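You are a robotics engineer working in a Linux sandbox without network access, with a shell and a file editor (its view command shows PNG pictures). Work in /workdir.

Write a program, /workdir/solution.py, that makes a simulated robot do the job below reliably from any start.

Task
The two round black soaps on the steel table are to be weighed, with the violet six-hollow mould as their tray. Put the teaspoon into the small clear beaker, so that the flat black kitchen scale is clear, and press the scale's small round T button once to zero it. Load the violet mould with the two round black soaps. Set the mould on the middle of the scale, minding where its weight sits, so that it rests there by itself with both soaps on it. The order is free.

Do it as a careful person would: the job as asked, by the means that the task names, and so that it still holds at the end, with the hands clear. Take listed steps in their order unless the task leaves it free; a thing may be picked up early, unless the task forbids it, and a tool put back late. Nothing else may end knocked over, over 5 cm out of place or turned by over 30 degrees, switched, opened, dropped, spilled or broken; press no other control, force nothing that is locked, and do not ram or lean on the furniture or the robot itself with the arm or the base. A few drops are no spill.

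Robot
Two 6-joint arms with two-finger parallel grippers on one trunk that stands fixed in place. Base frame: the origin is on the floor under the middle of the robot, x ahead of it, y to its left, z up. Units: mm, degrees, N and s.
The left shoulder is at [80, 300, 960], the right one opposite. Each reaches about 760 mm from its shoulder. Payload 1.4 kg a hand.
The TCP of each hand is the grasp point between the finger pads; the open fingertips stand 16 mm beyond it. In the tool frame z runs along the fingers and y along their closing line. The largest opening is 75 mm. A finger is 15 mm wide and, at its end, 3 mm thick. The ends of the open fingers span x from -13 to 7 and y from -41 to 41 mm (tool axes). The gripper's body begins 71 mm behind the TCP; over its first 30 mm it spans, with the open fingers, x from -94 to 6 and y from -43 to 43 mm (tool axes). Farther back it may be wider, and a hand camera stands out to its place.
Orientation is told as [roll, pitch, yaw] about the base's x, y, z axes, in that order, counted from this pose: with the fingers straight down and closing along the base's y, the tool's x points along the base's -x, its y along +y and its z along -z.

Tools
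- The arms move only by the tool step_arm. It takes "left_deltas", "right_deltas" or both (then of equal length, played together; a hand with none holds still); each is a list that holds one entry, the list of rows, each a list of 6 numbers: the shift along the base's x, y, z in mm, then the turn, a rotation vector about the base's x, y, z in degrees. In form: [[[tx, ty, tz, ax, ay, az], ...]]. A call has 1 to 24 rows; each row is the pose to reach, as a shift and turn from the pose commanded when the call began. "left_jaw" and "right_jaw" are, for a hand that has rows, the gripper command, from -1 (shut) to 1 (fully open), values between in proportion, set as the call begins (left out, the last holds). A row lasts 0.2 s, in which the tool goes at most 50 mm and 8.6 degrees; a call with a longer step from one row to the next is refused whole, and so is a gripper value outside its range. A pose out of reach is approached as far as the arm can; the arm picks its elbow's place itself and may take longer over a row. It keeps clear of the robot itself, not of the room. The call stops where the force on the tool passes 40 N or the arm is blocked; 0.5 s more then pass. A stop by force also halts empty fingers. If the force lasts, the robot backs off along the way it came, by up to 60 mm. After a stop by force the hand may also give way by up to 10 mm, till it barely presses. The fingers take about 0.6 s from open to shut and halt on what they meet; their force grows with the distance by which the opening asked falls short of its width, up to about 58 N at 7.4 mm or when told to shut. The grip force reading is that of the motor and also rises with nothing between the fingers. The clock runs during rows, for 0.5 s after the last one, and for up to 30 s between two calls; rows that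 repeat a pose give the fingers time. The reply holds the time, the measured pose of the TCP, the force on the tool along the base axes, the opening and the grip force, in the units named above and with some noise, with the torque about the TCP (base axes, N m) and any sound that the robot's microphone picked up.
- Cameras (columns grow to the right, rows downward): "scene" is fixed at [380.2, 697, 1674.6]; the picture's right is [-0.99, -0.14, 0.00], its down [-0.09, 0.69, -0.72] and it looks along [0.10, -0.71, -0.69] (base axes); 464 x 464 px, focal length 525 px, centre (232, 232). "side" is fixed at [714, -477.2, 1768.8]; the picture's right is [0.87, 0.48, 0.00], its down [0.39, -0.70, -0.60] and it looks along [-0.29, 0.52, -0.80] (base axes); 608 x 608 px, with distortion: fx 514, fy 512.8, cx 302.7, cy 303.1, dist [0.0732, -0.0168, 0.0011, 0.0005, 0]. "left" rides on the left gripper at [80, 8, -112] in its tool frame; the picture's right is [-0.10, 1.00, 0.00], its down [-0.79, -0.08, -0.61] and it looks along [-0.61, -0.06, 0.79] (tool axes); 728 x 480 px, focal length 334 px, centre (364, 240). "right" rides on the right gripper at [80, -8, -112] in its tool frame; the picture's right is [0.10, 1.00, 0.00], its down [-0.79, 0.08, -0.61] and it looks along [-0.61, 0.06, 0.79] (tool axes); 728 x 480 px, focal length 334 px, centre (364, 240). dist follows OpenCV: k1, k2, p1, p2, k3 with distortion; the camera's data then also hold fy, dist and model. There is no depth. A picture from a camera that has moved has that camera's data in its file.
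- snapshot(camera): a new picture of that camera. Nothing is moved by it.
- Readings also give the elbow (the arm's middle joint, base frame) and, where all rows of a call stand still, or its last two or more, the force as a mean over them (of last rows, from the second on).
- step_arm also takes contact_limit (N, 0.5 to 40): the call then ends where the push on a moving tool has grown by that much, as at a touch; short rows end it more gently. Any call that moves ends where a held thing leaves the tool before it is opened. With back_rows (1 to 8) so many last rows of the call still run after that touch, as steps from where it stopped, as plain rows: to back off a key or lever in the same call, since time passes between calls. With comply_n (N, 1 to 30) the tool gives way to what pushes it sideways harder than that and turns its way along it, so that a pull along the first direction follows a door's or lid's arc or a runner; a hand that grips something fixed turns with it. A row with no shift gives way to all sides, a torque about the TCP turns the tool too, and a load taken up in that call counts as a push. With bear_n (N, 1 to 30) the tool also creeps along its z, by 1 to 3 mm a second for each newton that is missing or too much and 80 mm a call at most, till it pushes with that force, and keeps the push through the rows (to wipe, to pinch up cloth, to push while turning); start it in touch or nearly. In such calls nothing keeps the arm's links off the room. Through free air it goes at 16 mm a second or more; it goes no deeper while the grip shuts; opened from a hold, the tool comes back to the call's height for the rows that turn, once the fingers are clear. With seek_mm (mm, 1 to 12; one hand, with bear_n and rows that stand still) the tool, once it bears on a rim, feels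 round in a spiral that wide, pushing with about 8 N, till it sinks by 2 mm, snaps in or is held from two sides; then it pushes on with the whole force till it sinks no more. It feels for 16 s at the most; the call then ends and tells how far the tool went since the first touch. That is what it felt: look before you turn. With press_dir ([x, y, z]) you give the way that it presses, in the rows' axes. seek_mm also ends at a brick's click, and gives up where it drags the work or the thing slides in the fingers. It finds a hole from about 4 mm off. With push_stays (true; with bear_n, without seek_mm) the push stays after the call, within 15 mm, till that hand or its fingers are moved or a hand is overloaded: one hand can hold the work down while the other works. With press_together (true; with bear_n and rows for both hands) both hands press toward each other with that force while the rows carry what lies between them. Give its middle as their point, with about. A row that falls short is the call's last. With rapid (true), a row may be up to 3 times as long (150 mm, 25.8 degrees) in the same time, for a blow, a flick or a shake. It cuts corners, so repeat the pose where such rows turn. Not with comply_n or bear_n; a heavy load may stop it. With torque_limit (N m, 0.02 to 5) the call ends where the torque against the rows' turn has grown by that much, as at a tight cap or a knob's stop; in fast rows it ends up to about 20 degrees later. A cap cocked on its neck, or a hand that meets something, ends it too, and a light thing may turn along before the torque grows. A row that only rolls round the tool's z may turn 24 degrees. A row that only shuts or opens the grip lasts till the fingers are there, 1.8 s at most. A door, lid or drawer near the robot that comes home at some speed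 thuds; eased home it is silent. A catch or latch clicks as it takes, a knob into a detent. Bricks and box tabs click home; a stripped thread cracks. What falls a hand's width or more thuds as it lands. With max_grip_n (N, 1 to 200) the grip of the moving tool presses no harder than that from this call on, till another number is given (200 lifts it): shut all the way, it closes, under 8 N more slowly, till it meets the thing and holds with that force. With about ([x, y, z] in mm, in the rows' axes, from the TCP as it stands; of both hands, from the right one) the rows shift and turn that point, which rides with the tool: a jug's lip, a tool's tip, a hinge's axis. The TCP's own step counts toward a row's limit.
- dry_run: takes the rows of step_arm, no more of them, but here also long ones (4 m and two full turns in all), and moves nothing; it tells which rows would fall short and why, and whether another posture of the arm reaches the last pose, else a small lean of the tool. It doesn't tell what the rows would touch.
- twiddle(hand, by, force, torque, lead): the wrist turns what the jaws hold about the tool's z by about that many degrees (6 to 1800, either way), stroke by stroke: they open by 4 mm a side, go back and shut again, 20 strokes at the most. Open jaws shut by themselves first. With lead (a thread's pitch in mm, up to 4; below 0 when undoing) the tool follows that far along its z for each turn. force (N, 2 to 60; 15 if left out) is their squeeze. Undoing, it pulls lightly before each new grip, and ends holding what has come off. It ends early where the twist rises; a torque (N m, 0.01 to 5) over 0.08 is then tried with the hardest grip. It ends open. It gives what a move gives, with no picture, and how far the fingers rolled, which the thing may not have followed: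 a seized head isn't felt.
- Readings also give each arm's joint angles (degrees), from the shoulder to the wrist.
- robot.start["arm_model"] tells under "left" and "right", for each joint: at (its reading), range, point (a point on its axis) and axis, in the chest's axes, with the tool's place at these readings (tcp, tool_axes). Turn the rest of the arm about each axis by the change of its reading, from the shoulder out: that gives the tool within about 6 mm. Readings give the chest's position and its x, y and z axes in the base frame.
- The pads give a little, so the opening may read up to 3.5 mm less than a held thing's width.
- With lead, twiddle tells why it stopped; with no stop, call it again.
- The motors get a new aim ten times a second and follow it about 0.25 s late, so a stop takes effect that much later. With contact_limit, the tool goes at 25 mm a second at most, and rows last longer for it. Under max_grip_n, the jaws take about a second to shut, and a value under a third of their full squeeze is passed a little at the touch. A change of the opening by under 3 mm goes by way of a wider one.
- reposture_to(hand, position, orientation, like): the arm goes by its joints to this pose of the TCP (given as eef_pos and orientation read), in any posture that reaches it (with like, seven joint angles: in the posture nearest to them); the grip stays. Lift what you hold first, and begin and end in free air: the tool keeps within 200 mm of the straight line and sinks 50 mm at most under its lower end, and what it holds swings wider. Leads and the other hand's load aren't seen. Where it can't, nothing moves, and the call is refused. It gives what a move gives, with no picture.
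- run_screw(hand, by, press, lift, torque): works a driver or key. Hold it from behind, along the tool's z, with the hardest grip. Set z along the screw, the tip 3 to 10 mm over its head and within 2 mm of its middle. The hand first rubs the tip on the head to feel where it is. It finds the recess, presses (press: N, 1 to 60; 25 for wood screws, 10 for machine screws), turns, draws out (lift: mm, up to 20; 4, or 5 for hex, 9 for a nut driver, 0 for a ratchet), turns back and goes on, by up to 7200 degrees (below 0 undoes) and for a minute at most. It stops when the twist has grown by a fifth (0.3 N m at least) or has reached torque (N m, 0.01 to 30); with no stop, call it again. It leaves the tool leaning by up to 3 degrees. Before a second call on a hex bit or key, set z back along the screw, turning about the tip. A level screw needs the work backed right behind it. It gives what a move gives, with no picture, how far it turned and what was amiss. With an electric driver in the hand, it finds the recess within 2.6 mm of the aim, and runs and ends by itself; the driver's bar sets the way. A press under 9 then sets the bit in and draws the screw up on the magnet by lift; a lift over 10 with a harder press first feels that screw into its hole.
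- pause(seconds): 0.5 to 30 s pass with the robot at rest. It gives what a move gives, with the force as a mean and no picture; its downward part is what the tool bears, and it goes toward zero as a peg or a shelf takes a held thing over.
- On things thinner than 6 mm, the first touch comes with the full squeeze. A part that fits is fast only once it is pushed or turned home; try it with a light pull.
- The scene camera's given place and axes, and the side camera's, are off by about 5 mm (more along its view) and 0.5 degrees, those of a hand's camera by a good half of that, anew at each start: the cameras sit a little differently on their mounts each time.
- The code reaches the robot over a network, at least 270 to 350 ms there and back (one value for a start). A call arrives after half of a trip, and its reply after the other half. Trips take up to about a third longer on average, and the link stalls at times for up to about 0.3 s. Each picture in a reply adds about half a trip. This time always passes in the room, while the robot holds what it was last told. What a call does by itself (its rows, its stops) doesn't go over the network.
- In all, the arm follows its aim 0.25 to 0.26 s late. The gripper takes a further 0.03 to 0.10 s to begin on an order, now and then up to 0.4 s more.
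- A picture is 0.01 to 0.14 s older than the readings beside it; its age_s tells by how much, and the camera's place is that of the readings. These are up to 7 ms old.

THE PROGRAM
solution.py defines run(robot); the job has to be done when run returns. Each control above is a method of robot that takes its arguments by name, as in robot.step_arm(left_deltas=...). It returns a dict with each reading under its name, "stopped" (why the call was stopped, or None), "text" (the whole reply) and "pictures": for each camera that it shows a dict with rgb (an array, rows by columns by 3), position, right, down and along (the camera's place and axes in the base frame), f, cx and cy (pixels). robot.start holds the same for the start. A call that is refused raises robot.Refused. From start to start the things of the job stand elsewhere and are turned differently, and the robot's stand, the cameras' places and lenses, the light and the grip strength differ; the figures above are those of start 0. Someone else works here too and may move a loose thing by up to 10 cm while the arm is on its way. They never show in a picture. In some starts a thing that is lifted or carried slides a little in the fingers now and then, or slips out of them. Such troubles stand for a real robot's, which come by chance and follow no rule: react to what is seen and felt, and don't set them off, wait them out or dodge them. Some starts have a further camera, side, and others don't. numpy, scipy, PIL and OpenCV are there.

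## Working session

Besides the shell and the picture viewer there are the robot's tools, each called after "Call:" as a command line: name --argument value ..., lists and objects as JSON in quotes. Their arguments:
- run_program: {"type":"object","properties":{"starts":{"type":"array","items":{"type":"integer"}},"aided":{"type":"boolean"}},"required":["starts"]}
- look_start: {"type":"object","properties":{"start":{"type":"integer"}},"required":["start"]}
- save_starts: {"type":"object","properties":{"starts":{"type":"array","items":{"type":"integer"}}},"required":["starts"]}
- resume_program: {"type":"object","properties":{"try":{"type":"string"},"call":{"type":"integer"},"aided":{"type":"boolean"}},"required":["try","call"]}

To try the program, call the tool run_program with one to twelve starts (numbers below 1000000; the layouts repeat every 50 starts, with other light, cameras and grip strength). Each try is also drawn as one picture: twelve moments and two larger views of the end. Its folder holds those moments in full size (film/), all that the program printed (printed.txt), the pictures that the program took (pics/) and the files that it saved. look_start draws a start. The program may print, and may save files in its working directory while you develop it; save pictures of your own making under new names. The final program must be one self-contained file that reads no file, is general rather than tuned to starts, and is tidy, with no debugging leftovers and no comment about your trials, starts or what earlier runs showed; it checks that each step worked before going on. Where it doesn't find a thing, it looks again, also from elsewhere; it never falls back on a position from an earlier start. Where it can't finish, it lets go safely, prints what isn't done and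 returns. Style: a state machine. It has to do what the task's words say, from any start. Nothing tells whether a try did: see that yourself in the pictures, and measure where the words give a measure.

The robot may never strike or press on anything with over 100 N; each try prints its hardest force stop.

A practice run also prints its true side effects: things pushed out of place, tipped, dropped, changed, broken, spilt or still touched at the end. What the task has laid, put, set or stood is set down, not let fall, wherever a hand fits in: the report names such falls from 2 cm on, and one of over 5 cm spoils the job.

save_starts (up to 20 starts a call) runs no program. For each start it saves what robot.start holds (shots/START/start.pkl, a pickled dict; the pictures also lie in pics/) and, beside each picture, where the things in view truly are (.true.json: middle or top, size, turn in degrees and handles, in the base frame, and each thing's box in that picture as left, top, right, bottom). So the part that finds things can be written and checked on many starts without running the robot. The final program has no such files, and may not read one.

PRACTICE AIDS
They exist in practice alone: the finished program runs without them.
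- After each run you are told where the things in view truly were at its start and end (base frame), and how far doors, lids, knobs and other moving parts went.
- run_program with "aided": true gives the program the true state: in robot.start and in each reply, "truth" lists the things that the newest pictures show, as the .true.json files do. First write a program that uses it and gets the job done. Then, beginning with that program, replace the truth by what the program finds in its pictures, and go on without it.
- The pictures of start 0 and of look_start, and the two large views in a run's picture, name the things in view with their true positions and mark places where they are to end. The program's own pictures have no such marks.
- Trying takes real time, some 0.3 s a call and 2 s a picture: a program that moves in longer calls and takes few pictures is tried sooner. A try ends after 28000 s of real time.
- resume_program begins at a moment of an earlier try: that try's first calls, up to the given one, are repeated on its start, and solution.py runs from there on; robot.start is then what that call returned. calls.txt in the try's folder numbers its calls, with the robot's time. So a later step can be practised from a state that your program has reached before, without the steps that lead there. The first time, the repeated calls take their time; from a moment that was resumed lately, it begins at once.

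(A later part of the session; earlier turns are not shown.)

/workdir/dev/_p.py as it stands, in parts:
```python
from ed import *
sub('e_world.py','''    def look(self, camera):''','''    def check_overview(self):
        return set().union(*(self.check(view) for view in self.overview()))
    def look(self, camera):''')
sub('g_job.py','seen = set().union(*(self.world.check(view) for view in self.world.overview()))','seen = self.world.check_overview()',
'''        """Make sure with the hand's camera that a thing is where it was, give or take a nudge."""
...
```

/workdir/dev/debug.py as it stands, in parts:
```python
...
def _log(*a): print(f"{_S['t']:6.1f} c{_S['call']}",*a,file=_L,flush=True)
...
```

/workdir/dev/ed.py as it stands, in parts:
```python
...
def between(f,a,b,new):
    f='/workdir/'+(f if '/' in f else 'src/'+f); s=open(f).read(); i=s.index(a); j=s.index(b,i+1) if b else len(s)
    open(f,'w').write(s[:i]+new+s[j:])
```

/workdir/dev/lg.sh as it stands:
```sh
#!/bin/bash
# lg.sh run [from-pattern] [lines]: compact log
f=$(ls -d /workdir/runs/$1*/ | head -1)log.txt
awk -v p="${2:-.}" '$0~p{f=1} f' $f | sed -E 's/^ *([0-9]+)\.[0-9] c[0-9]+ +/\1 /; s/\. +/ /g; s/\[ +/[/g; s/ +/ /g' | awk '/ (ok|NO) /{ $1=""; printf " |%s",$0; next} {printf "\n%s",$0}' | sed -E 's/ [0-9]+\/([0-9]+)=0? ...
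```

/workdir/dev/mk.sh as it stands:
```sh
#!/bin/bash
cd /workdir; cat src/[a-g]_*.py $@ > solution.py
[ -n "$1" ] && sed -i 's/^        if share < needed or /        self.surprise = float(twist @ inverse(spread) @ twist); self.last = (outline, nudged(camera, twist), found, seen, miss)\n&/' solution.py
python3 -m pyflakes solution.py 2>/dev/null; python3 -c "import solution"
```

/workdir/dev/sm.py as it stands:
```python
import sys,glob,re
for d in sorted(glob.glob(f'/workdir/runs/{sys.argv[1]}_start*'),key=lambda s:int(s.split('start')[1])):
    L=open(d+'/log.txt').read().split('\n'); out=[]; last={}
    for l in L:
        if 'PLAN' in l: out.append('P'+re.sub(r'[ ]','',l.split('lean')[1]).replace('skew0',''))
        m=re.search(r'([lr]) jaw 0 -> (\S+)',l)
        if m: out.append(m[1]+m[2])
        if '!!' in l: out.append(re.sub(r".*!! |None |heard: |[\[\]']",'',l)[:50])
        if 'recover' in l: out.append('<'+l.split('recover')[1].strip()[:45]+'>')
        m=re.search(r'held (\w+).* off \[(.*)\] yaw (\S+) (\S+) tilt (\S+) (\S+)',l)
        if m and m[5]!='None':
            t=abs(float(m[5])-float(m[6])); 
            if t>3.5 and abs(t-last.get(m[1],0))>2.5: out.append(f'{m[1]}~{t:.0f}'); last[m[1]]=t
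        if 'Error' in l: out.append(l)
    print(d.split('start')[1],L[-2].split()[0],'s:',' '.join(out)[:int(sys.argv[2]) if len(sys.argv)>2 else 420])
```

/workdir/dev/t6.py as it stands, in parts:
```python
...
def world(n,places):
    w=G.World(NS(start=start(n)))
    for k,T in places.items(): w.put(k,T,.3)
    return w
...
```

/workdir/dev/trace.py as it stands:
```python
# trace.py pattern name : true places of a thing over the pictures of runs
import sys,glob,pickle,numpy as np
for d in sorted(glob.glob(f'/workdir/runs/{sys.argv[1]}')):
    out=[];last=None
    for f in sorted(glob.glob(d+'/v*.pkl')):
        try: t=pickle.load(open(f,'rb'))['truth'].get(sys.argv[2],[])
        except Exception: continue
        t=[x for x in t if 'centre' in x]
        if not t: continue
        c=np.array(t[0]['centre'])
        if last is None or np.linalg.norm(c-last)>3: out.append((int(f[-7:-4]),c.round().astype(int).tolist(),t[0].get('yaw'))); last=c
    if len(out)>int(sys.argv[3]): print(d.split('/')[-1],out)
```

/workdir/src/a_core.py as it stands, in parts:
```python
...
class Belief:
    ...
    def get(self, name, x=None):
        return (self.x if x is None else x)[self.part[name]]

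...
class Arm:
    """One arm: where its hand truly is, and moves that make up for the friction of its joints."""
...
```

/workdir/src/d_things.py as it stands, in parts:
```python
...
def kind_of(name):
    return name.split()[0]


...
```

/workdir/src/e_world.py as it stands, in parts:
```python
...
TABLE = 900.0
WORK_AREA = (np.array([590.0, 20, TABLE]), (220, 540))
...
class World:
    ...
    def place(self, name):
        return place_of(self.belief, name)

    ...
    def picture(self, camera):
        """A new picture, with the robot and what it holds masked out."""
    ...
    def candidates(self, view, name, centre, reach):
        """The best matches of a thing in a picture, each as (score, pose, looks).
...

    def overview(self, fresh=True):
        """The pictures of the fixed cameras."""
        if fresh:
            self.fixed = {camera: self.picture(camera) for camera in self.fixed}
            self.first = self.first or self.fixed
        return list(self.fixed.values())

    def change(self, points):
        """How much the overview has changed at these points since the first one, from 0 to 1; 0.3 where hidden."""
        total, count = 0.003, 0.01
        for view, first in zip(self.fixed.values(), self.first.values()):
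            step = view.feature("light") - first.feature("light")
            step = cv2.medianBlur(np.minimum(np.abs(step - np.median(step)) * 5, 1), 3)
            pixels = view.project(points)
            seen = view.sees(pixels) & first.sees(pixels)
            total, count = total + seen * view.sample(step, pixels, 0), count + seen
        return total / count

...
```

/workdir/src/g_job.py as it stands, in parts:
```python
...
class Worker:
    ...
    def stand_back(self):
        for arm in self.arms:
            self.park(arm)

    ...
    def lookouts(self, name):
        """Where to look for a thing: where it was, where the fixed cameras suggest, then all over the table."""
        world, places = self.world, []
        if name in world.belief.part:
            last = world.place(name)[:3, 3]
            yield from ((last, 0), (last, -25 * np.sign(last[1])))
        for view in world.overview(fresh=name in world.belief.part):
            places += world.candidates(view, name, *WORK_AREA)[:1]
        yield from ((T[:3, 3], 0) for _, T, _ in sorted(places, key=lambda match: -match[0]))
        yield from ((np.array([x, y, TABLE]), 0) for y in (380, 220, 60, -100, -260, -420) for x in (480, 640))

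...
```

Call:
run_program --starts '[114,115,117,118,119,121,123,124,125,127,128,129]' --aided true

```text
start 114: the program ran to its end; ended at 279 s after 149 calls; force stops 0; side effects: none; picture: runs/034_start114/film.png
truly, at the start (base frame, mm): teaspoon middle [524.0, 178.0, 925.0], turned -55.0 degrees; lab beaker middle [652.0, 312.0, 947.0], turned -73.0 degrees; kitchen scale tare button middle [484.0, 95.0, 919.0], slid to -0.0 (shut 0.0, open 2.0); round charcoal soap middle [480.0, -280.0, 912.0], turned -90.0 degrees; left violet soap mould middle [520.0, -80.0, 915.0], turned 0.0 degrees; round charcoal soap middle [600.0, -280.0, 912.0], turned -90.0 degrees; kitchen scale pan top [588.0, 150.0, 918.0], turned -90.0 degrees; kitchen scale middle [570.0, 150.0, 909.0], turned -90.0 degrees
truly, at the end (base frame, mm): teaspoon middle [673.0, 321.0, 971.0], turned -144.0 degrees; lab beaker middle [653.0, 312.0, 947.0], turned -73.0 degrees; kitchen scale tare button middle [484.0, 95.0, 919.0], slid to -0.0 (shut 0.0, open 2.0); round charcoal soap middle [613.0, 125.0, 960.0], turned -42.0 degrees; left violet soap mould middle [583.0, 150.0, 933.0], turned 30.0 degrees; round charcoal soap middle [571.0, 191.0, 960.0], turned -33.0 degrees; kitchen scale pan top [588.0, 150.0, 918.0], turned -90.0 degrees; kitchen scale middle [570.0, 150.0, 909.0], turned -90.0 degrees
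truly, parts that move: kitchen scale tare button slides from 0 (shut) to 2 (open) mm: -0 at the start, -0 to 2 on the way, -0 at the end; blender's run key slides from 0 (shut) to 2 (open) mm: -0 at the start, -0 to -0 on the way, -0 at the end; induction plate heat dial turns from 210 (shut) to 0 (open) degrees: 210 at the start, 210 to 210 on the way, 210 at the end
Done.

start 115: the program ran to its end; ended at 334 s after 177 calls; force stops 0; side effects: none; picture: runs/034_start115/film.png
truly, at the start (base frame, mm): teaspoon middle [508.0, 83.0, 925.0], turned -56.0 degrees; lab beaker middle [595.0, 296.0, 947.0], turned -57.0 degrees; kitchen scale tare button middle [484.0, 45.0, 919.0], slid to -0.0 (shut 0.0, open 2.0); round charcoal soap middle [480.0, -330.0, 912.0], turned -90.0 degrees; left violet soap mould middle [520.0, -130.0, 915.0], turned 0.0 degrees; round charcoal soap middle [600.0, -330.0, 912.0], turned -90.0 degrees; kitchen scale pan top [588.0, 100.0, 918.0], turned -90.0 degrees; kitchen scale middle [570.0, 100.0, 909.0], turned -90.0 degrees
truly, at the end (base frame, mm): teaspoon middle [593.0, 288.0, 964.0], turned 65.0 degrees; lab beaker middle [595.0, 296.0, 947.0], turned -57.0 degrees; kitchen scale tare button middle [484.0, 45.0, 919.0], slid to -0.0 (shut 0.0, open 2.0); round charcoal soap middle [605.0, 65.0, 960.0], turned -51.0 degrees; left violet soap mould middle [590.0, 101.0, 933.0], turned 10.0 degrees; round charcoal soap middle [594.0, 143.0, 960.0], turned -53.0 degrees; kitchen scale pan top [588.0, 100.0, 918.0], turned -90.0 degrees; kitchen scale middle [570.0, 100.0, 909.0], turned -90.0 degrees
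truly, parts that move: kitchen scale tare button slides from 0 (shut) to 2 (open) mm: -0 at the start, -0 to 2 on the way, -0 at the end
Done.

start 117: the program ran to its end; ended at 353 s after 198 calls; force stops 0; side effects: none; picture: runs/034_start117/film.png
truly, at the start (base frame, mm): teaspoon middle [559.0, 127.0, 925.0], turned -87.0 degrees; lab beaker middle [525.0, 290.0, 947.0], turned -82.0 degrees; kitchen scale tare button middle [484.0, 45.0, 919.0], slid to -0.0 (shut 0.0, open 2.0); round charcoal soap middle [480.0, -330.0, 912.0], turned -90.0 degrees; left violet soap mould middle [520.0, -130.0, 915.0], turned 0.0 degrees; round charcoal soap middle [600.0, -330.0, 912.0], turned -90.0 degrees; kitchen scale pan top [588.0, 100.0, 918.0], turned -90.0 degrees; kitchen scale middle [570.0, 100.0, 909.0], turned -90.0 degrees
truly, at the end (base frame, mm): teaspoon middle [535.0, 305.0, 970.0], turned -138.0 degrees; lab beaker middle [525.0, 290.0, 947.0], turned -82.0 degrees; kitchen scale tare button middle [484.0, 45.0, 919.0], slid to -0.0 (shut 0.0, open 2.0); round charcoal soap middle [599.0, 60.0, 960.0], turned -57.0 degrees; left violet soap mould middle [582.0, 98.0, 933.0], turned 9.0 degrees; round charcoal soap middle [589.0, 138.0, 960.0], turned -53.0 degrees; kitchen scale pan top [588.0, 100.0, 918.0], turned -90.0 degrees; kitchen scale middle [570.0, 100.0, 909.0], turned -90.0 degrees
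truly, parts that move: kitchen scale tare button slides from 0 (shut) to 2 (open) mm: -0 at the start, -0 to 2 on the way, -0 at the end
load_soap: the right arm was stopped: stopped in row 8 (right hand): the held thing left the tool; the commanded pose is now the measured one
set_mould: the left arm was stopped: stopped in row 12 (left hand): the held thing left the tool; the commanded pose is now the measured one
Done.

start 118: the program ran to its end; ended at 470 s after 234 calls; force stops 0; side effects: none; picture: runs/034_start118/film.png
truly, at the start (base frame, mm): teaspoon middle [509.0, 38.0, 925.0], turned 84.0 degrees; lab beaker middle [602.0, 222.0, 947.0], turned -34.0 degrees; kitchen scale tare button middle [484.0, -5.0, 919.0], slid to -0.0 (shut 0.0, open 2.0); round charcoal soap middle [480.0, -380.0, 912.0], turned -90.0 degrees; left violet soap mould middle [520.0, -180.0, 915.0], turned 0.0 degrees; round charcoal soap middle [600.0, -380.0, 912.0], turned -90.0 degrees; kitchen scale pan top [588.0, 50.0, 918.0], turned -90.0 degrees; kitchen scale middle [570.0, 50.0, 909.0], turned -90.0 degrees
truly, at the end (base frame, mm): teaspoon middle [604.0, 244.0, 971.0], turned -72.0 degrees; lab beaker middle [602.0, 222.0, 947.0], turned -34.0 degrees; kitchen scale tare button middle [484.0, -5.0, 919.0], slid to -0.0 (shut 0.0, open 2.0); round charcoal soap middle [600.0, 14.0, 960.0], turned -70.0 degrees; left violet soap mould middle [589.0, 52.0, 933.0], turned 0.0 degrees; round charcoal soap middle [600.0, 93.0, 960.0], turned -63.0 degrees; kitchen scale pan top [588.0, 50.0, 918.0], turned -90.0 degrees; kitchen scale middle [570.0, 50.0, 909.0], turned -90.0 degrees
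truly, parts that move: kitchen scale tare button slides from 0 (shut) to 2 (open) mm: -0 at the start, -0 to 2 on the way, -0 at the end; induction plate heat dial turns from 210 (shut) to 0 (open) degrees: 210 at the start, 210 to 210 on the way, 210 at the end
insert_spoon: the left arm was stopped: stopped in row 4 (left hand): the held thing left the tool; the commanded pose is now the measured one
clear_scale: the spoon is not where it was
Done.

start 119: the program ran to its end; ended at 268 s after 150 calls; force stops 0; side effects: none; picture: runs/034_start119/film.png
truly, at the start (base frame, mm): teaspoon middle [609.0, 124.0, 925.0], turned -158.0 degrees; lab beaker middle [497.0, 397.0, 947.0], turned -146.0 degrees; kitchen scale tare button middle [484.0, 45.0, 919.0], slid to -0.0 (shut 0.0, open 2.0); round charcoal soap middle [480.0, -330.0, 912.0], turned -90.0 degrees; left violet soap mould middle [520.0, -130.0, 915.0], turned 0.0 degrees; round charcoal soap middle [600.0, -330.0, 912.0], turned -90.0 degrees; kitchen scale pan top [588.0, 100.0, 918.0], turned -90.0 degrees; kitchen scale middle [570.0, 100.0, 909.0], turned -90.0 degrees
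truly, at the end (base frame, mm): teaspoon middle [502.0, 391.0, 964.0], turned 132.0 degrees; lab beaker middle [498.0, 397.0, 947.0], turned -146.0 degrees; kitchen scale tare button middle [484.0, 45.0, 919.0], slid to -0.0 (shut 0.0, open 2.0); round charcoal soap middle [604.0, 62.0, 960.0], turned -56.0 degrees; left violet soap mould middle [586.0, 99.0, 933.0], turned 9.0 degrees; round charcoal soap middle [589.0, 141.0, 960.0], turned -53.0 degrees; kitchen scale pan top [588.0, 100.0, 918.0], turned -90.0 degrees; kitchen scale middle [570.0, 100.0, 909.0], turned -90.0 degrees
truly, parts that move: kitchen scale tare button slides from 0 (shut) to 2 (open) mm: -0 at the start, -0 to 2 on the way, -0 at the end
Done.

start 121: the program ran to its end; ended at 355 s after 211 calls; force stops 0; side effects: none; picture: runs/034_start121/film.png
truly, at the start (base frame, mm): teaspoon middle [592.0, 71.0, 925.0], turned 4.0 degrees; lab beaker middle [556.0, 196.0, 947.0], turned -71.0 degrees; kitchen scale tare button middle [484.0, -5.0, 919.0], slid to -0.0 (shut 0.0, open 2.0); round charcoal soap middle [480.0, -380.0, 912.0], turned -90.0 degrees; left violet soap mould middle [520.0, -180.0, 915.0], turned 0.0 degrees; round charcoal soap middle [600.0, -380.0, 912.0], turned -90.0 degrees; kitchen scale pan top [588.0, 50.0, 918.0], turned -90.0 degrees; kitchen scale middle [570.0, 50.0, 909.0], turned -90.0 degrees
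truly, at the end (base frame, mm): teaspoon middle [551.0, 213.0, 964.0], turned 105.0 degrees; lab beaker middle [548.0, 222.0, 947.0], turned -68.0 degrees; kitchen scale tare button middle [484.0, -5.0, 919.0], slid to -0.0 (shut 0.0, open 2.0); round charcoal soap middle [602.0, 15.0, 960.0], turned -39.0 degrees; left violet soap mould middle [585.0, 52.0, 933.0], turned 11.0 degrees; round charcoal soap middle [587.0, 93.0, 960.0], turned -51.0 degrees; kitchen scale pan top [588.0, 50.0, 918.0], turned -90.0 degrees; kitchen scale middle [570.0, 50.0, 909.0], turned -90.0 degrees
truly, parts that move: kitchen scale tare button slides from 0 (shut) to 2 (open) mm: -0 at the start, -0 to 2 on the way, -0 at the end
make_room: the beaker is not where it was
make_room: the beaker is not where it was
load_soap: the right arm was stopped: stopped in row 8 (right hand): the held thing left the tool; the commanded pose is now the measured one
Done.

start 123: the program ran to its end; ended at 360 s after 190 calls; force stops 0; side effects: none; picture: runs/034_start123/film.png
truly, at the start (base frame, mm): teaspoon middle [673.0, 145.0, 925.0], turned -138.0 degrees; lab beaker middle [688.0, 333.0, 947.0], turned 43.0 degrees; kitchen scale tare button middle [534.0, 95.0, 919.0], slid to -0.0 (shut 0.0, open 2.0); round charcoal soap middle [530.0, -280.0, 912.0], turned -90.0 degrees; left violet soap mould middle [570.0, -80.0, 915.0], turned 0.0 degrees; round charcoal soap middle [650.0, -280.0, 912.0], turned -90.0 degrees; kitchen scale pan top [638.0, 150.0, 918.0], turned -90.0 degrees; kitchen scale middle [620.0, 150.0, 909.0], turned -90.0 degrees
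truly, at the end (base frame, mm): teaspoon middle [702.0, 319.0, 969.0], turned 136.0 degrees; lab beaker middle [688.0, 333.0, 947.0], turned 43.0 degrees; kitchen scale tare button middle [534.0, 95.0, 919.0], slid to -0.0 (shut 0.0, open 2.0); round charcoal soap middle [647.0, 113.0, 960.0], turned -68.0 degrees; left violet soap mould middle [634.0, 151.0, 933.0], turned 5.0 degrees; round charcoal soap middle [641.0, 193.0, 960.0], turned -45.0 degrees; kitchen scale pan top [638.0, 150.0, 918.0], turned -90.0 degrees; kitchen scale middle [620.0, 150.0, 909.0], turned -90.0 degrees
truly, parts that move: kitchen scale tare button slides from 0 (shut) to 2 (open) mm: -0 at the start, -0 to 2 on the way, -0 at the end; induction plate heat dial turns from 210 (shut) to 0 (open) degrees: 210 at the start, 210 to 210 on the way, 210 at the end
insert_spoon: the left arm was stopped: stopped in row 7 (left hand): the held thing left the tool; the commanded pose is now the measured one
Done.

start 124: the program ran to its end; ended at 236 s after 128 calls; force stops 0; side effects: none; picture: runs/034_start124/film.png
truly, at the start (base frame, mm): teaspoon middle [522.0, 119.0, 925.0], turned -48.0 degrees; lab beaker middle [604.0, 351.0, 947.0], turned -91.0 degrees; kitchen scale tare button middle [484.0, 45.0, 919.0], slid to -0.0 (shut 0.0, open 2.0); round charcoal soap middle [480.0, -330.0, 912.0], turned -90.0 degrees; left violet soap mould middle [520.0, -130.0, 915.0], turned 0.0 degrees; round charcoal soap middle [600.0, -330.0, 912.0], turned -90.0 degrees; kitchen scale pan top [588.0, 100.0, 918.0], turned -90.0 degrees; kitchen scale middle [570.0, 100.0, 909.0], turned -90.0 degrees
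truly, at the end (base frame, mm): teaspoon middle [598.0, 364.0, 963.0], turned -83.0 degrees; lab beaker middle [596.0, 357.0, 947.0], turned -91.0 degrees; kitchen scale tare button middle [484.0, 45.0, 919.0], slid to -0.0 (shut 0.0, open 2.0); round charcoal soap middle [603.0, 63.0, 960.0], turned -61.0 degrees; left violet soap mould middle [586.0, 100.0, 933.0], turned 10.0 degrees; round charcoal soap middle [590.0, 143.0, 960.0], turned -54.0 degrees; kitchen scale pan top [588.0, 100.0, 918.0], turned -90.0 degrees; kitchen scale middle [570.0, 100.0, 909.0], turned -90.0 degrees
truly, parts that move: kitchen scale tare button slides from 0 (shut) to 2 (open) mm: -0 at the start, -0 to 2 on the way, -0 at the end; induction plate heat dial turns from 210 (shut) to 0 (open) degrees: 210 at the start, 210 to 210 on the way, 210 at the end
Done.

start 125: the program ran to its end; ended at 335 s after 186 calls; force stops 0; side effects: none; picture: runs/034_start125/film.png
truly, at the start (base frame, mm): teaspoon middle [580.0, 84.0, 925.0], turned 60.0 degrees; lab beaker middle [612.0, 311.0, 947.0], turned -159.0 degrees; kitchen scale tare button middle [484.0, 45.0, 919.0], slid to -0.0 (shut 0.0, open 2.0); round charcoal soap middle [480.0, -330.0, 912.0], turned -90.0 degrees; left violet soap mould middle [520.0, -130.0, 915.0], turned 0.0 degrees; round charcoal soap middle [600.0, -330.0, 912.0], turned -90.0 degrees; kitchen scale pan top [588.0, 100.0, 918.0], turned -90.0 degrees; kitchen scale middle [570.0, 100.0, 909.0], turned -90.0 degrees
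truly, at the end (base frame, mm): teaspoon middle [632.0, 319.0, 971.0], turned -149.0 degrees; lab beaker middle [612.0, 311.0, 947.0], turned -159.0 degrees; kitchen scale tare button middle [484.0, 45.0, 919.0], slid to -0.0 (shut 0.0, open 2.0); round charcoal soap middle [604.0, 66.0, 960.0], turned -56.0 degrees; left violet soap mould middle [585.0, 100.0, 933.0], turned 9.0 degrees; round charcoal soap middle [590.0, 142.0, 960.0], turned -53.0 degrees; kitchen scale pan top [588.0, 100.0, 918.0], turned -90.0 degrees; kitchen scale middle [570.0, 100.0, 909.0], turned -90.0 degrees
truly, parts that move: kitchen scale tare button slides from 0 (shut) to 2 (open) mm: -0 at the start, -0 to 2 on the way, -0 at the end; induction plate heat dial turns from 210 (shut) to 0 (open) degrees: 210 at the start, 210 to 210 on the way, 210 at the end
Done.

start 127: the program ran to its end; ended at 291 s after 151 calls; force stops 0; side effects: none; picture: runs/034_start127/film.png
truly, at the start (base frame, mm): teaspoon middle [626.0, 117.0, 925.0], turned 119.0 degrees; lab beaker middle [510.0, 270.0, 947.0], turned 71.0 degrees; kitchen scale tare button middle [484.0, 45.0, 919.0], slid to -0.0 (shut 0.0, open 2.0); round charcoal soap middle [480.0, -330.0, 912.0], turned -90.0 degrees; left violet soap mould middle [520.0, -130.0, 915.0], turned 0.0 degrees; round charcoal soap middle [600.0, -330.0, 912.0], turned -90.0 degrees; kitchen scale pan top [588.0, 100.0, 918.0], turned -90.0 degrees; kitchen scale middle [570.0, 100.0, 909.0], turned -90.0 degrees
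truly, at the end (base frame, mm): teaspoon middle [528.0, 286.0, 970.0], turned -133.0 degrees; lab beaker middle [511.0, 271.0, 947.0], turned 71.0 degrees; kitchen scale tare button middle [484.0, 45.0, 919.0], slid to -0.0 (shut 0.0, open 2.0); round charcoal soap middle [604.0, 63.0, 960.0], turned -52.0 degrees; left violet soap mould middle [586.0, 101.0, 933.0], turned 9.0 degrees; round charcoal soap middle [590.0, 141.0, 960.0], turned -54.0 degrees; kitchen scale pan top [588.0, 100.0, 918.0], turned -90.0 degrees; kitchen scale middle [570.0, 100.0, 909.0], turned -90.0 degrees
truly, parts that move: kitchen scale tare button slides from 0 (shut) to 2 (open) mm: -0 at the start, -0 to 2 on the way, -0 at the end
Done.

start 128: the program ran to its end; ended at 281 s after 158 calls; force stops 0; side effects: none; picture: runs/034_start128/film.png
truly, at the start (base frame, mm): teaspoon middle [576.0, 123.0, 925.0], turned 165.0 degrees; lab beaker middle [608.0, 314.0, 947.0], turned 141.0 degrees; kitchen scale tare button middle [434.0, 45.0, 919.0], slid to -0.0 (shut 0.0, open 2.0); round charcoal soap middle [430.0, -330.0, 912.0], turned -90.0 degrees; left violet soap mould middle [470.0, -130.0, 915.0], turned 0.0 degrees; round charcoal soap middle [550.0, -330.0, 912.0], turned -90.0 degrees; kitchen scale pan top [538.0, 100.0, 918.0], turned -90.0 degrees; kitchen scale middle [520.0, 100.0, 909.0], turned -90.0 degrees; splash goggles middle [716.0, 491.0, 919.0], turned -87.0 degrees
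truly, at the end (base frame, mm): teaspoon middle [617.0, 311.0, 963.0], turned 132.0 degrees; lab beaker middle [609.0, 314.0, 947.0], turned 141.0 degrees; kitchen scale tare button middle [434.0, 45.0, 919.0], slid to -0.0 (shut 0.0, open 2.0); round charcoal soap middle [554.0, 62.0, 960.0], turned -44.0 degrees; left violet soap mould middle [536.0, 100.0, 933.0], turned 9.0 degrees; round charcoal soap middle [542.0, 142.0, 960.0], turned -52.0 degrees; kitchen scale pan top [538.0, 100.0, 918.0], turned -90.0 degrees; kitchen scale middle [520.0, 100.0, 909.0], turned -90.0 degrees
truly, parts that move: kitchen scale tare button slides from 0 (shut) to 2 (open) mm: -0 at the start, -0 to 2 on the way, -0 at the end; blender's run key slides from 0 (shut) to 2 (open) mm: -0 at the start, -0 to -0 on the way, -0 at the end; induction plate heat dial turns from 210 (shut) to 0 (open) degrees: 210 at the start, 210 to 210 on the way, 210 at the end
Done.

start 129: the program ran to its end; ended at 277 s after 147 calls; force stops 0; side effects: none; picture: runs/034_start129/film.png
truly, at the start (base frame, mm): teaspoon middle [495.0, 49.0, 925.0], turned 53.0 degrees; lab beaker middle [488.0, 279.0, 947.0], turned 45.0 degrees; kitchen scale tare button middle [434.0, -5.0, 919.0], slid to -0.0 (shut 0.0, open 2.0); round charcoal soap middle [430.0, -380.0, 912.0], turned -90.0 degrees; left violet soap mould middle [470.0, -180.0, 915.0], turned 0.0 degrees; round charcoal soap middle [550.0, -380.0, 912.0], turned -90.0 degrees; kitchen scale pan top [538.0, 50.0, 918.0], turned -90.0 degrees; kitchen scale middle [520.0, 50.0, 909.0], turned -90.0 degrees; splash goggles middle [716.0, 441.0, 919.0], turned -87.0 degrees
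truly, at the end (base frame, mm): teaspoon middle [503.0, 296.0, 970.0], turned -121.0 degrees; lab beaker middle [488.0, 279.0, 947.0], turned 45.0 degrees; kitchen scale tare button middle [434.0, -5.0, 919.0], slid to -0.0 (shut 0.0, open 2.0); round charcoal soap middle [553.0, 18.0, 960.0], turned -32.0 degrees; left violet soap mould middle [539.0, 54.0, 933.0], turned 10.0 degrees; round charcoal soap middle [539.0, 94.0, 960.0], turned -50.0 degrees; kitchen scale pan top [538.0, 50.0, 918.0], turned -90.0 degrees; kitchen scale middle [520.0, 50.0, 909.0], turned -90.0 degrees; splash goggles middle [716.0, 441.0, 919.0], turned -87.0 degrees
truly, parts that move: kitchen scale tare button slides from 0 (shut) to 2 (open) mm: -0 at the start, -0 to 2 on the way, -0 at the end
clear_scale: the spoon is not where it was
Done.
```

```bash
cd /workdir; python3 dev/sm.py 034 260; python3 dev/trace.py '034_start117' mould 0; dev/lg.sh 034_start117 'set_mould' 70 | grep -vE "pic|cand" | cut -c1-140 | sed -n '10,22p'; dev/lg.sh 034_start124 'insert_spoon' 14 | cut -c1-170; python3 dev/trace.py '034_start124' beaker 0
```

```text
114 278.7 s: P[-20,0,25,0]relay l6.0 P[-20,180,-20,0] l6.8 l0.4 click r62.9 r63.1 l19.3
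115 333.3 s: P[-40,0,32,0] l7.4 l0.0 click r63.2 r62.9 l18.5
117 353.2 s: P[-20,180,2,10] l6.8 l0.0 click r62.9 stopped in row 8 (right hand): the held thing left <the right arm was stopped: stopped in row 8 (> r62.6 r62.7 l18.6 stopped in row 12 (left hand): the held thing left <the left arm was stopped: stopped in row 12 (> l19.9
118 469.6 s: P[-20,0,40,0]relay r6.2 P[-20,180,-20,-10] l6.3 stopped in row 4 (left hand): the held thing left  <the left arm was stopped: stopped in row 4 (l> P[-20,180,-20,-20] <the spoon is not where it was> P[-40,0,40,0]relay r6.8 P[-20,180,-12,-10] l6.1 l0.0 click r63
119 267.8 s: P[-20,180,40,10]relay l6.2 P[-30,180,2,10] l6.7 l0.2 click r62.8 r63.3 l18.4
121 355.3 s: <the beaker is not where it was> <the beaker is not where it was> l3.6 P[-30,0,32,-10] l6.3 r0.0 click r62.4 stopped in row 8 (right hand): the held thing left <the right arm was stopped: stopped in row 8 (> r62.6 r63.1 r19.9
123 359.4 s: P[-5,180,47,10]skew-30relay l5.9 P[-20,180,2,20] l6.7 stopped in row 7 (left hand): the held thing left  <the left arm was stopped: stopped in row 7 (l> P[-30,180,10,20] l6.5 l0.2 click r62.6 r63.1 l19.5
124 235.9 s: P[-30,0,40,0] l6.5 l0.0 click r62.7 r62.7 r19.0
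125 335.2 s: P[-20,180,-12,-20] l1.7 l0.4 click r63.4 r62.8 l18.6
127 291.0 s: P[-20,180,40,-20]skew15relay l1.8 P[-20,180,-12,-20] l6.2 l0.0 click r62.8 r63.1 l19.7
128 281.0 s: P[-20,180,40,0]relay l6.7 P[-20,180,-5,10] l6.4 l1.0 click r62.6 r63.2 l19.0
129 277.0 s: P[-20,180,-20,-10] <the spoon is not where it was> P[-20,180,-20,-20] l6.7 r0.0 click r62.2 r62.6 r18.6 "right hand out of reach, approached as far as the
034_start117 [(1, [520, -130, 915], 0.0), (41, [537, -63, 926], 2.0), (57, [582, 96, 958], 9.0), (58, [582, 98, 933], 9.0)]
240 l 1r [469 -91 954.] tilt 50 miss [-0.2 -0.1 1.6] 0.1 w 56.2 F 3 mg 15 
241 l 1r [471 -91 953.] tilt 50 miss [1.4 -0.2 1.6] 0.4 w 56.2 F 3 mg 15 
242 l 1r [469 -91 950.] tilt 50 miss [-0.8 0.4 -2.2] 0.4 w 56.2 F 6 mg 15 
244 l 4r [468 -91 926.] tilt 50 miss [-1.1 0.3 1.2] 0.1 w 56.2 F 3 mg 16 
245 l 1r [470 -91 927.] tilt 50 miss [0.8 -0.1 1.7] 0.5 w 56.2 F 4 mg 17 T
248 l jaw 0 -> 18.6
248 -- carry left
250 l 6r [472 -92 976.] tilt 51 miss [2 -0.9 6 ] 1.2 w 18.6 F 15 mg 13 
253 !! stopped in row 12 (left hand): the held thing left the tool; the commanded pose is now the measured one []
253 l 22r [508 10 994.] tilt 54 miss [-24.5 -122.4 25.6] 6.8 w 0.0 F 5 mg 14 [14.3 -6.5 13.3 -5.8 6.9 8.6] [0 0 0 0 0 0.]
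253 ===== recover the left arm was stopped: stopped in row 12 (left hand): the held thing left the tool; the commanded pose is now the measu
255 l jaw 56 -> 55.9
260 l 17r [282 337 1067.] tilt 10 miss [0.6 0.6 -0.6] 0.3 w 74.7 F 3 mg 2 

64 ===== insert_spoon 
72 l 29r [596 354 1129.] tilt 48 miss [0.4 0.9 1.7] 0.2 w 6.5 F 2 mg 3 
72 pic 13 scene | ok beaker n85 .91 s1 [5 -1.3]
74 l 1r [595 353 1128.] tilt 48 miss [-0 0 1.] 0.1 w 6.5 F 9 mg 2 
77 l 10r [597 351 1015.] tilt 48 miss [-0.2 -0.1 -3 ] 0.4 w 6.5 F 1 mg 3 
78 l 1r [597 351 1014.] tilt 48 miss [-0.1 0 -4.2] 0.6 w 6.5 F 3 mg 3 T
80 l jaw 32 -> 32.3
83 l 7r [572 318 1078.] tilt 47 miss [0.6 -0.9 -5.1] 0.7 w 32.3 F 2 mg 3 
83 ===== check_beaker 
88 l 22r [293 338 1069.] tilt 12 miss [-0.3 1.1 2.8] 0.3 w 74.8 F 3 mg 4 
88 pic 14 scene
88 -- find beaker
91 l 7r [512 342 1081.] tilt 30 miss [-2.6 0.7 1.2] 0.6 w 74.8 F 7 mg 4 
034_start124 [(1, [604, 351, 947], -91.0), (14, [596, 357, 947], -91.0)]
```

```bash
cd /workdir; grep -B3 -A3 "out of reach" runs/034_start129/log.txt | cut -c1-220; for n in 115 125; do dev/lg.sh 034_start$n . 400 | grep -E "=====|-- find" | awk '{printf "%s:%s%s ",$1,$3,$4}'; echo; done
```

```text
 248.0 c131    r 1r [502.   3. 973.] tilt 50 miss [0.6 0.4 1.5] 0.2 w 17.2 F 5 mg 24 
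 250.7 c132    r 8r [504.   6. 952.] tilt 51 miss [ 3.1  2.7 11.5] 1.3 w 17.2 F 1 mg 24 T [ 0.   0.4  1.3 -0.4  0.1 -0.1] [ 0.1  0.6  0.4 -0.4  0.3 -0.3]
 252.6 c133    r 4r [504.   6. 949.] tilt 51 miss [2.5 2.8 9.1] 1.4 w 17.2 F 5 mg 26 T [ 0.1  0.4  0.9 -0.2  0.6 -0.3] [ 0.2  0.6  0.4 -0.4  0.3 -0.3]
 254.7 c134    !! None ["right hand out of reach, approached as far as the arm can: row 1 (row 1: the arm can't take that pose from this posture; short by 0.0 mm and 3.0 degrees)"]
 254.7 c134    r jaw 56 -> 56.3
 256.5 c135    r 4r [503.   6. 993.] tilt 52 miss [-1.2  0.8 -6. ] 1.7 w 56.3 F 2 mg 22 
 256.5 c135 ===== inspect 
0:rise 4:survey 12:findscale 16:findbeaker 26:findsoap 70:findsoap 114:seek_spoon 121:clear_scale 146:insert_spoon 168:check_beaker 173:findbeaker 176:zero_scale 176:findbeaker 201:load_soap 240:load_soap 240:findsoap 244:findsoap 279:set_mould 317:inspect 317:findmould 320:findscale 322:findsoap 324:findsoap 327:findbeaker 
0:rise 4:survey 11:findscale 15:findbeaker 25:findsoap 65:findsoap 108:seek_spoon 115:clear_scale 147:insert_spoon 167:check_beaker 171:findbeaker 174:zero_scale 174:findbeaker 196:load_soap 238:load_soap 238:findsoap 242:findsoap 280:set_mould 280:findsoap 320:inspect 320:findmould 322:findscale 324:findsoap 326:findsoap 329:findbeaker 
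```

```bash
cd /workdir; dev/lg.sh 034_start115 'find soap 1' 32 | cut -c1-210; ls runs/034_start115/pics | head -12
```

```text
26 -- find soap 1
26 cand soap 1 [(0.32, [638.0, 54.0, 918.0]), (0.3, [370.0, -302.0, 900.0]), (0.24, [544.0, 318.0, 900.0])]
31 r 7r [288 -344 1069.] tilt 12 miss [-0.3 -1.6 3.1] 0.6 w 74.9 F 4 mg 4 
34 l 13r [527 98 1044.] tilt 40 miss [-3.7 -1.5 0.2] 0.6 w 74.9 F 2 mg 4 
34 pic 8 left | ok mould n210 .94 s2 [0.1 -0.9] -0 | ok scale n86 .95 s2 [2.5 -0.7] -0
34 cand soap 1 [(0.29, [618.0, 151.0, 917.0]), (0.26, [616.0, 62.0, 917.0]), (0.15, [559.0, 62.0, 917.0])]
40 l 13r [411 366 1055.] tilt 20 miss [0.4 -0.5 -3.4] 0.5 w 74.9 F 6 mg 4 
40 pic 9 left | ok scale n67 .93 s2 [3.4 -0.9] -0 | ok beaker n40 .93 s0 [4.3 -0.2]
40 cand soap 1 [(0.16, [653.0, 436.0, 900.0]), (0.15, [653.0, 435.0, 900.0]), (0.14, [381.0, 285.0, 900.0])]
43 l 3r [486 358 1096.] tilt 30 miss [-0.9 -0.4 -0.8] 0.5 w 74.9 F 7 mg 9 
43 pic 10 left | ok scale n39 .92 s3 [3.4 -1 ] -0 | ok beaker n101 .88 s5 [4.5 -0.8]
43 cand soap 1 [(0.16, [659.0, 441.0, 900.0]), (0.15, [601.0, 213.0, 900.0]), (0.1, [727.0, 285.0, 900.0])]
46 l 5r [409 232 1057.] tilt 20 miss [-2 -0.6 -1.7] 0.4 w 74.9 F 6 mg 10 
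46 pic 11 left | ok mould n240 .99 s1 [1 -1.2] -0 | ok scale n109 .78 s2 [3.6 -1.3] 0 | NO beaker n19 1.00 s0 [4.4 -0.7]
46 cand soap 1 [(0.34, [478.0, 67.0, 917.0]), (0.27, [615.0, 162.0, 917.0]), (0.24, [615.0, 163.0, 917.0])]
49 l 3r [486 241 1097.] tilt 30 miss [-0.4 0.6 0.6] 0.4 w 74.9 F 8 mg 9 
49 pic 12 left | ok mould n113 .99 s7 [0.6 -0.8] -0 | ok scale n122 .83 s2 [3.1 -1.2] 0 | ok beaker n101 .92 s1 [3.9 -0.7]
49 cand soap 1 [(0.3, [481.0, 67.0, 917.0]), (0.13, [637.0, 69.0, 917.0]), (0.12, [721.0, 289.0, 900.0])]
52 l 5r [406 99 1051.] tilt 25 miss [-2.1 -2.3 -0.4] 0.6 w 74.9 F 6 mg 11 
52 pic 13 left | ok mould n215 1.00 s2 [0.7 -0.9] -0 | ok scale n156 .87 s1 [3.4 -1.4] 0 | NO beaker n30 .60 s0 [3.8 -0.7]
52 cand soap 1 [(0.32, [478.0, 60.0, 917.0]), (0.31, [365.0, -61.0, 900.0]), (0.29, [613.0, 151.0, 917.0])]
55 l 4r [541 102 1035.] tilt 35 miss [-1.1 1.2 0.1] 0.4 w 74.9 F 6 mg 7 
55 pic 14 left | ok mould n199 .91 s6 [0.6 -1 ] -0 | ok scale n89 .97 s2 [3.2 -1.5] 0
55 cand soap 1 [(0.29, [620.0, 151.0, 917.0]), (0.27, [618.0, 62.0, 917.0]), (0.15, [485.0, 58.0, 917.0])]
60 l 12r [292 337 1068.] tilt 14 miss [2.4 -2.2 2.1] 0.8 w 74.9 F 4 mg 1 
63 r 8r [418 -130 1058.] tilt 20 miss [1.5 -0.1 -0.6] 0.4 w 74.9 F 6 mg 4 
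63 pic 15 right | ok mould n295 .99 s2 [-0.7 -1.4] -0 | ok scale n104 .77 s1 [2.4 -1.8] -0 | NO beaker n33 .00 s0 [3.2 -1.4]
63 cand soap 1 [(0.22, [615.0, 23.0, 917.0]), (0.16, [475.0, 15.0, 917.0]), (0.15, [451.0, -23.0, 931.0])]
66 r 4r [538 -135 1036.] tilt 35 miss [-1.5 -0.4 0.2] 0.2 w 74.9 F 3 mg 12 
66 pic 16 right | ok mould n164 .96 s3 [-1.5 -1.5] -0 | ok scale n89 .85 s1 [2.1 -1.9] -0 | NO beaker n86 .22 s0 [3.1 -1.5]
66 cand soap 1 [(0.19, [615.0, 15.0, 917.0]), (0.18, [591.0, -7.0, 931.0]), (0.09, [501.0, -167.0, 931.0])]
000_left.json
000_left.png
000_right.json
000_right.png
000_scene.json
000_scene.png
000_side.json
000_side.png
006_scene.json
006_scene.png
008_left.json
008_left.png
```

View /workdir/runs/034_start115/film.png

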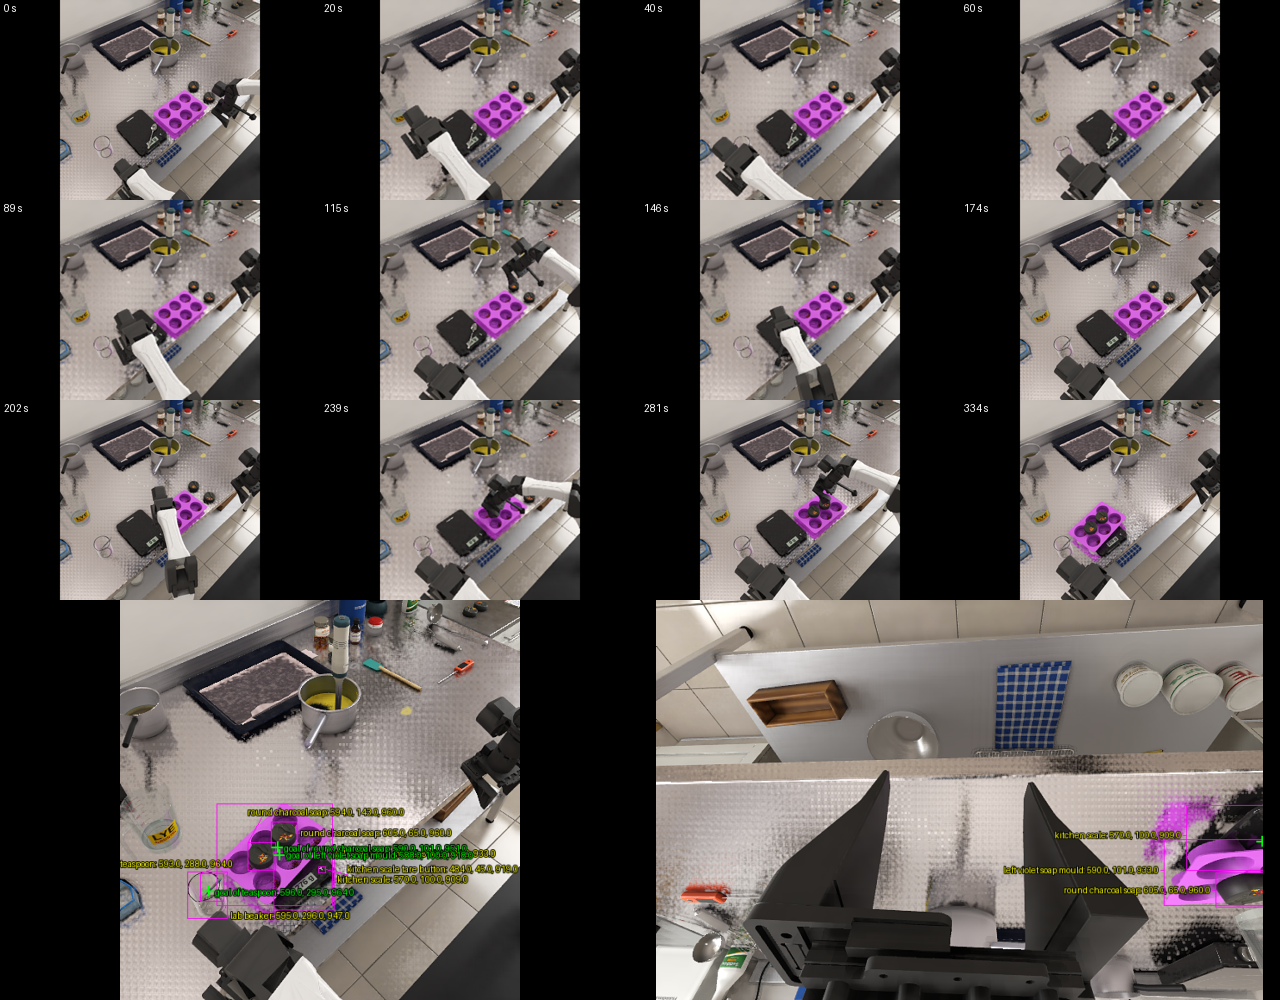

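```bash
cd /workdir/dev; ./p <<'E'
between('g_job.py','        world, places = self.world, []','        yield from ((np.array([x, y, TABLE])','''        world, views = self.world, self.world.first.values()
        if name in world.belief.part:
            last = world.place(name)[:3, 3]
            yield from ((last, 0), (last, -25 * np.sign(last[1])))
            self.stand_back()
            views = world.overview()
        matches = [world.candidates(view, name, *WORK_AREA)[0] for view in views]
        yield from ((T[:3, 3], 0) for _, T, _ in sorted(matches, key=lambda match: -match[0]))
''')
between('e_world.py','    def overview(self','    def change(','''    def overview(self):
        """New pictures of the fixed cameras."""
        self.fixed = {camera: self.picture(camera) for camera in self.fixed}
        self.first = self.first or self.fixed
        return list(self.fixed.values())

''')
E
cat > inject.py <<'E'

import os
_rng=np.random.default_rng(int.from_bytes(os.urandom(4),'little')); _left=dict(DROPS); _step=Arm.step
def _drop(s,rows,**k):
    kind=s.held and kind_of(s.held.name)
    if kind and _left.get(kind,0)>0 and len(rows)>=9 and np.linalg.norm(rows[-1][:2])>50 and 'jaw' not in k:
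        _left[kind]-=1; n=max(int(len(rows)*_rng.uniform(*SPAN[kind])),1)
        r=_step(s,rows[:n],**k)
        if r: return r
        _step(s,[rows[n-1]*0]*3,jaw=min(s.width+30,75)); _step(s,[np.zeros(6)]*3,jaw=min(s.width,75)); _log('   !! DROP',kind,n,len(rows))
        s.reply=dict(s.reply,stopped='the held thing left the tool'); return s.reply['stopped']
    return _step(s,rows,**k)
Arm.step=_drop
E
printf '\nDROPS={"soap":3,"mould":2}; SPAN={"soap":(.35,1),"mould":(.1,1),"spoon":(.2,1)}\n' > drops.py; cd ..; dev/mk.sh dev/debug.py dev/drops.py dev/inject.py
```

```text
built
```

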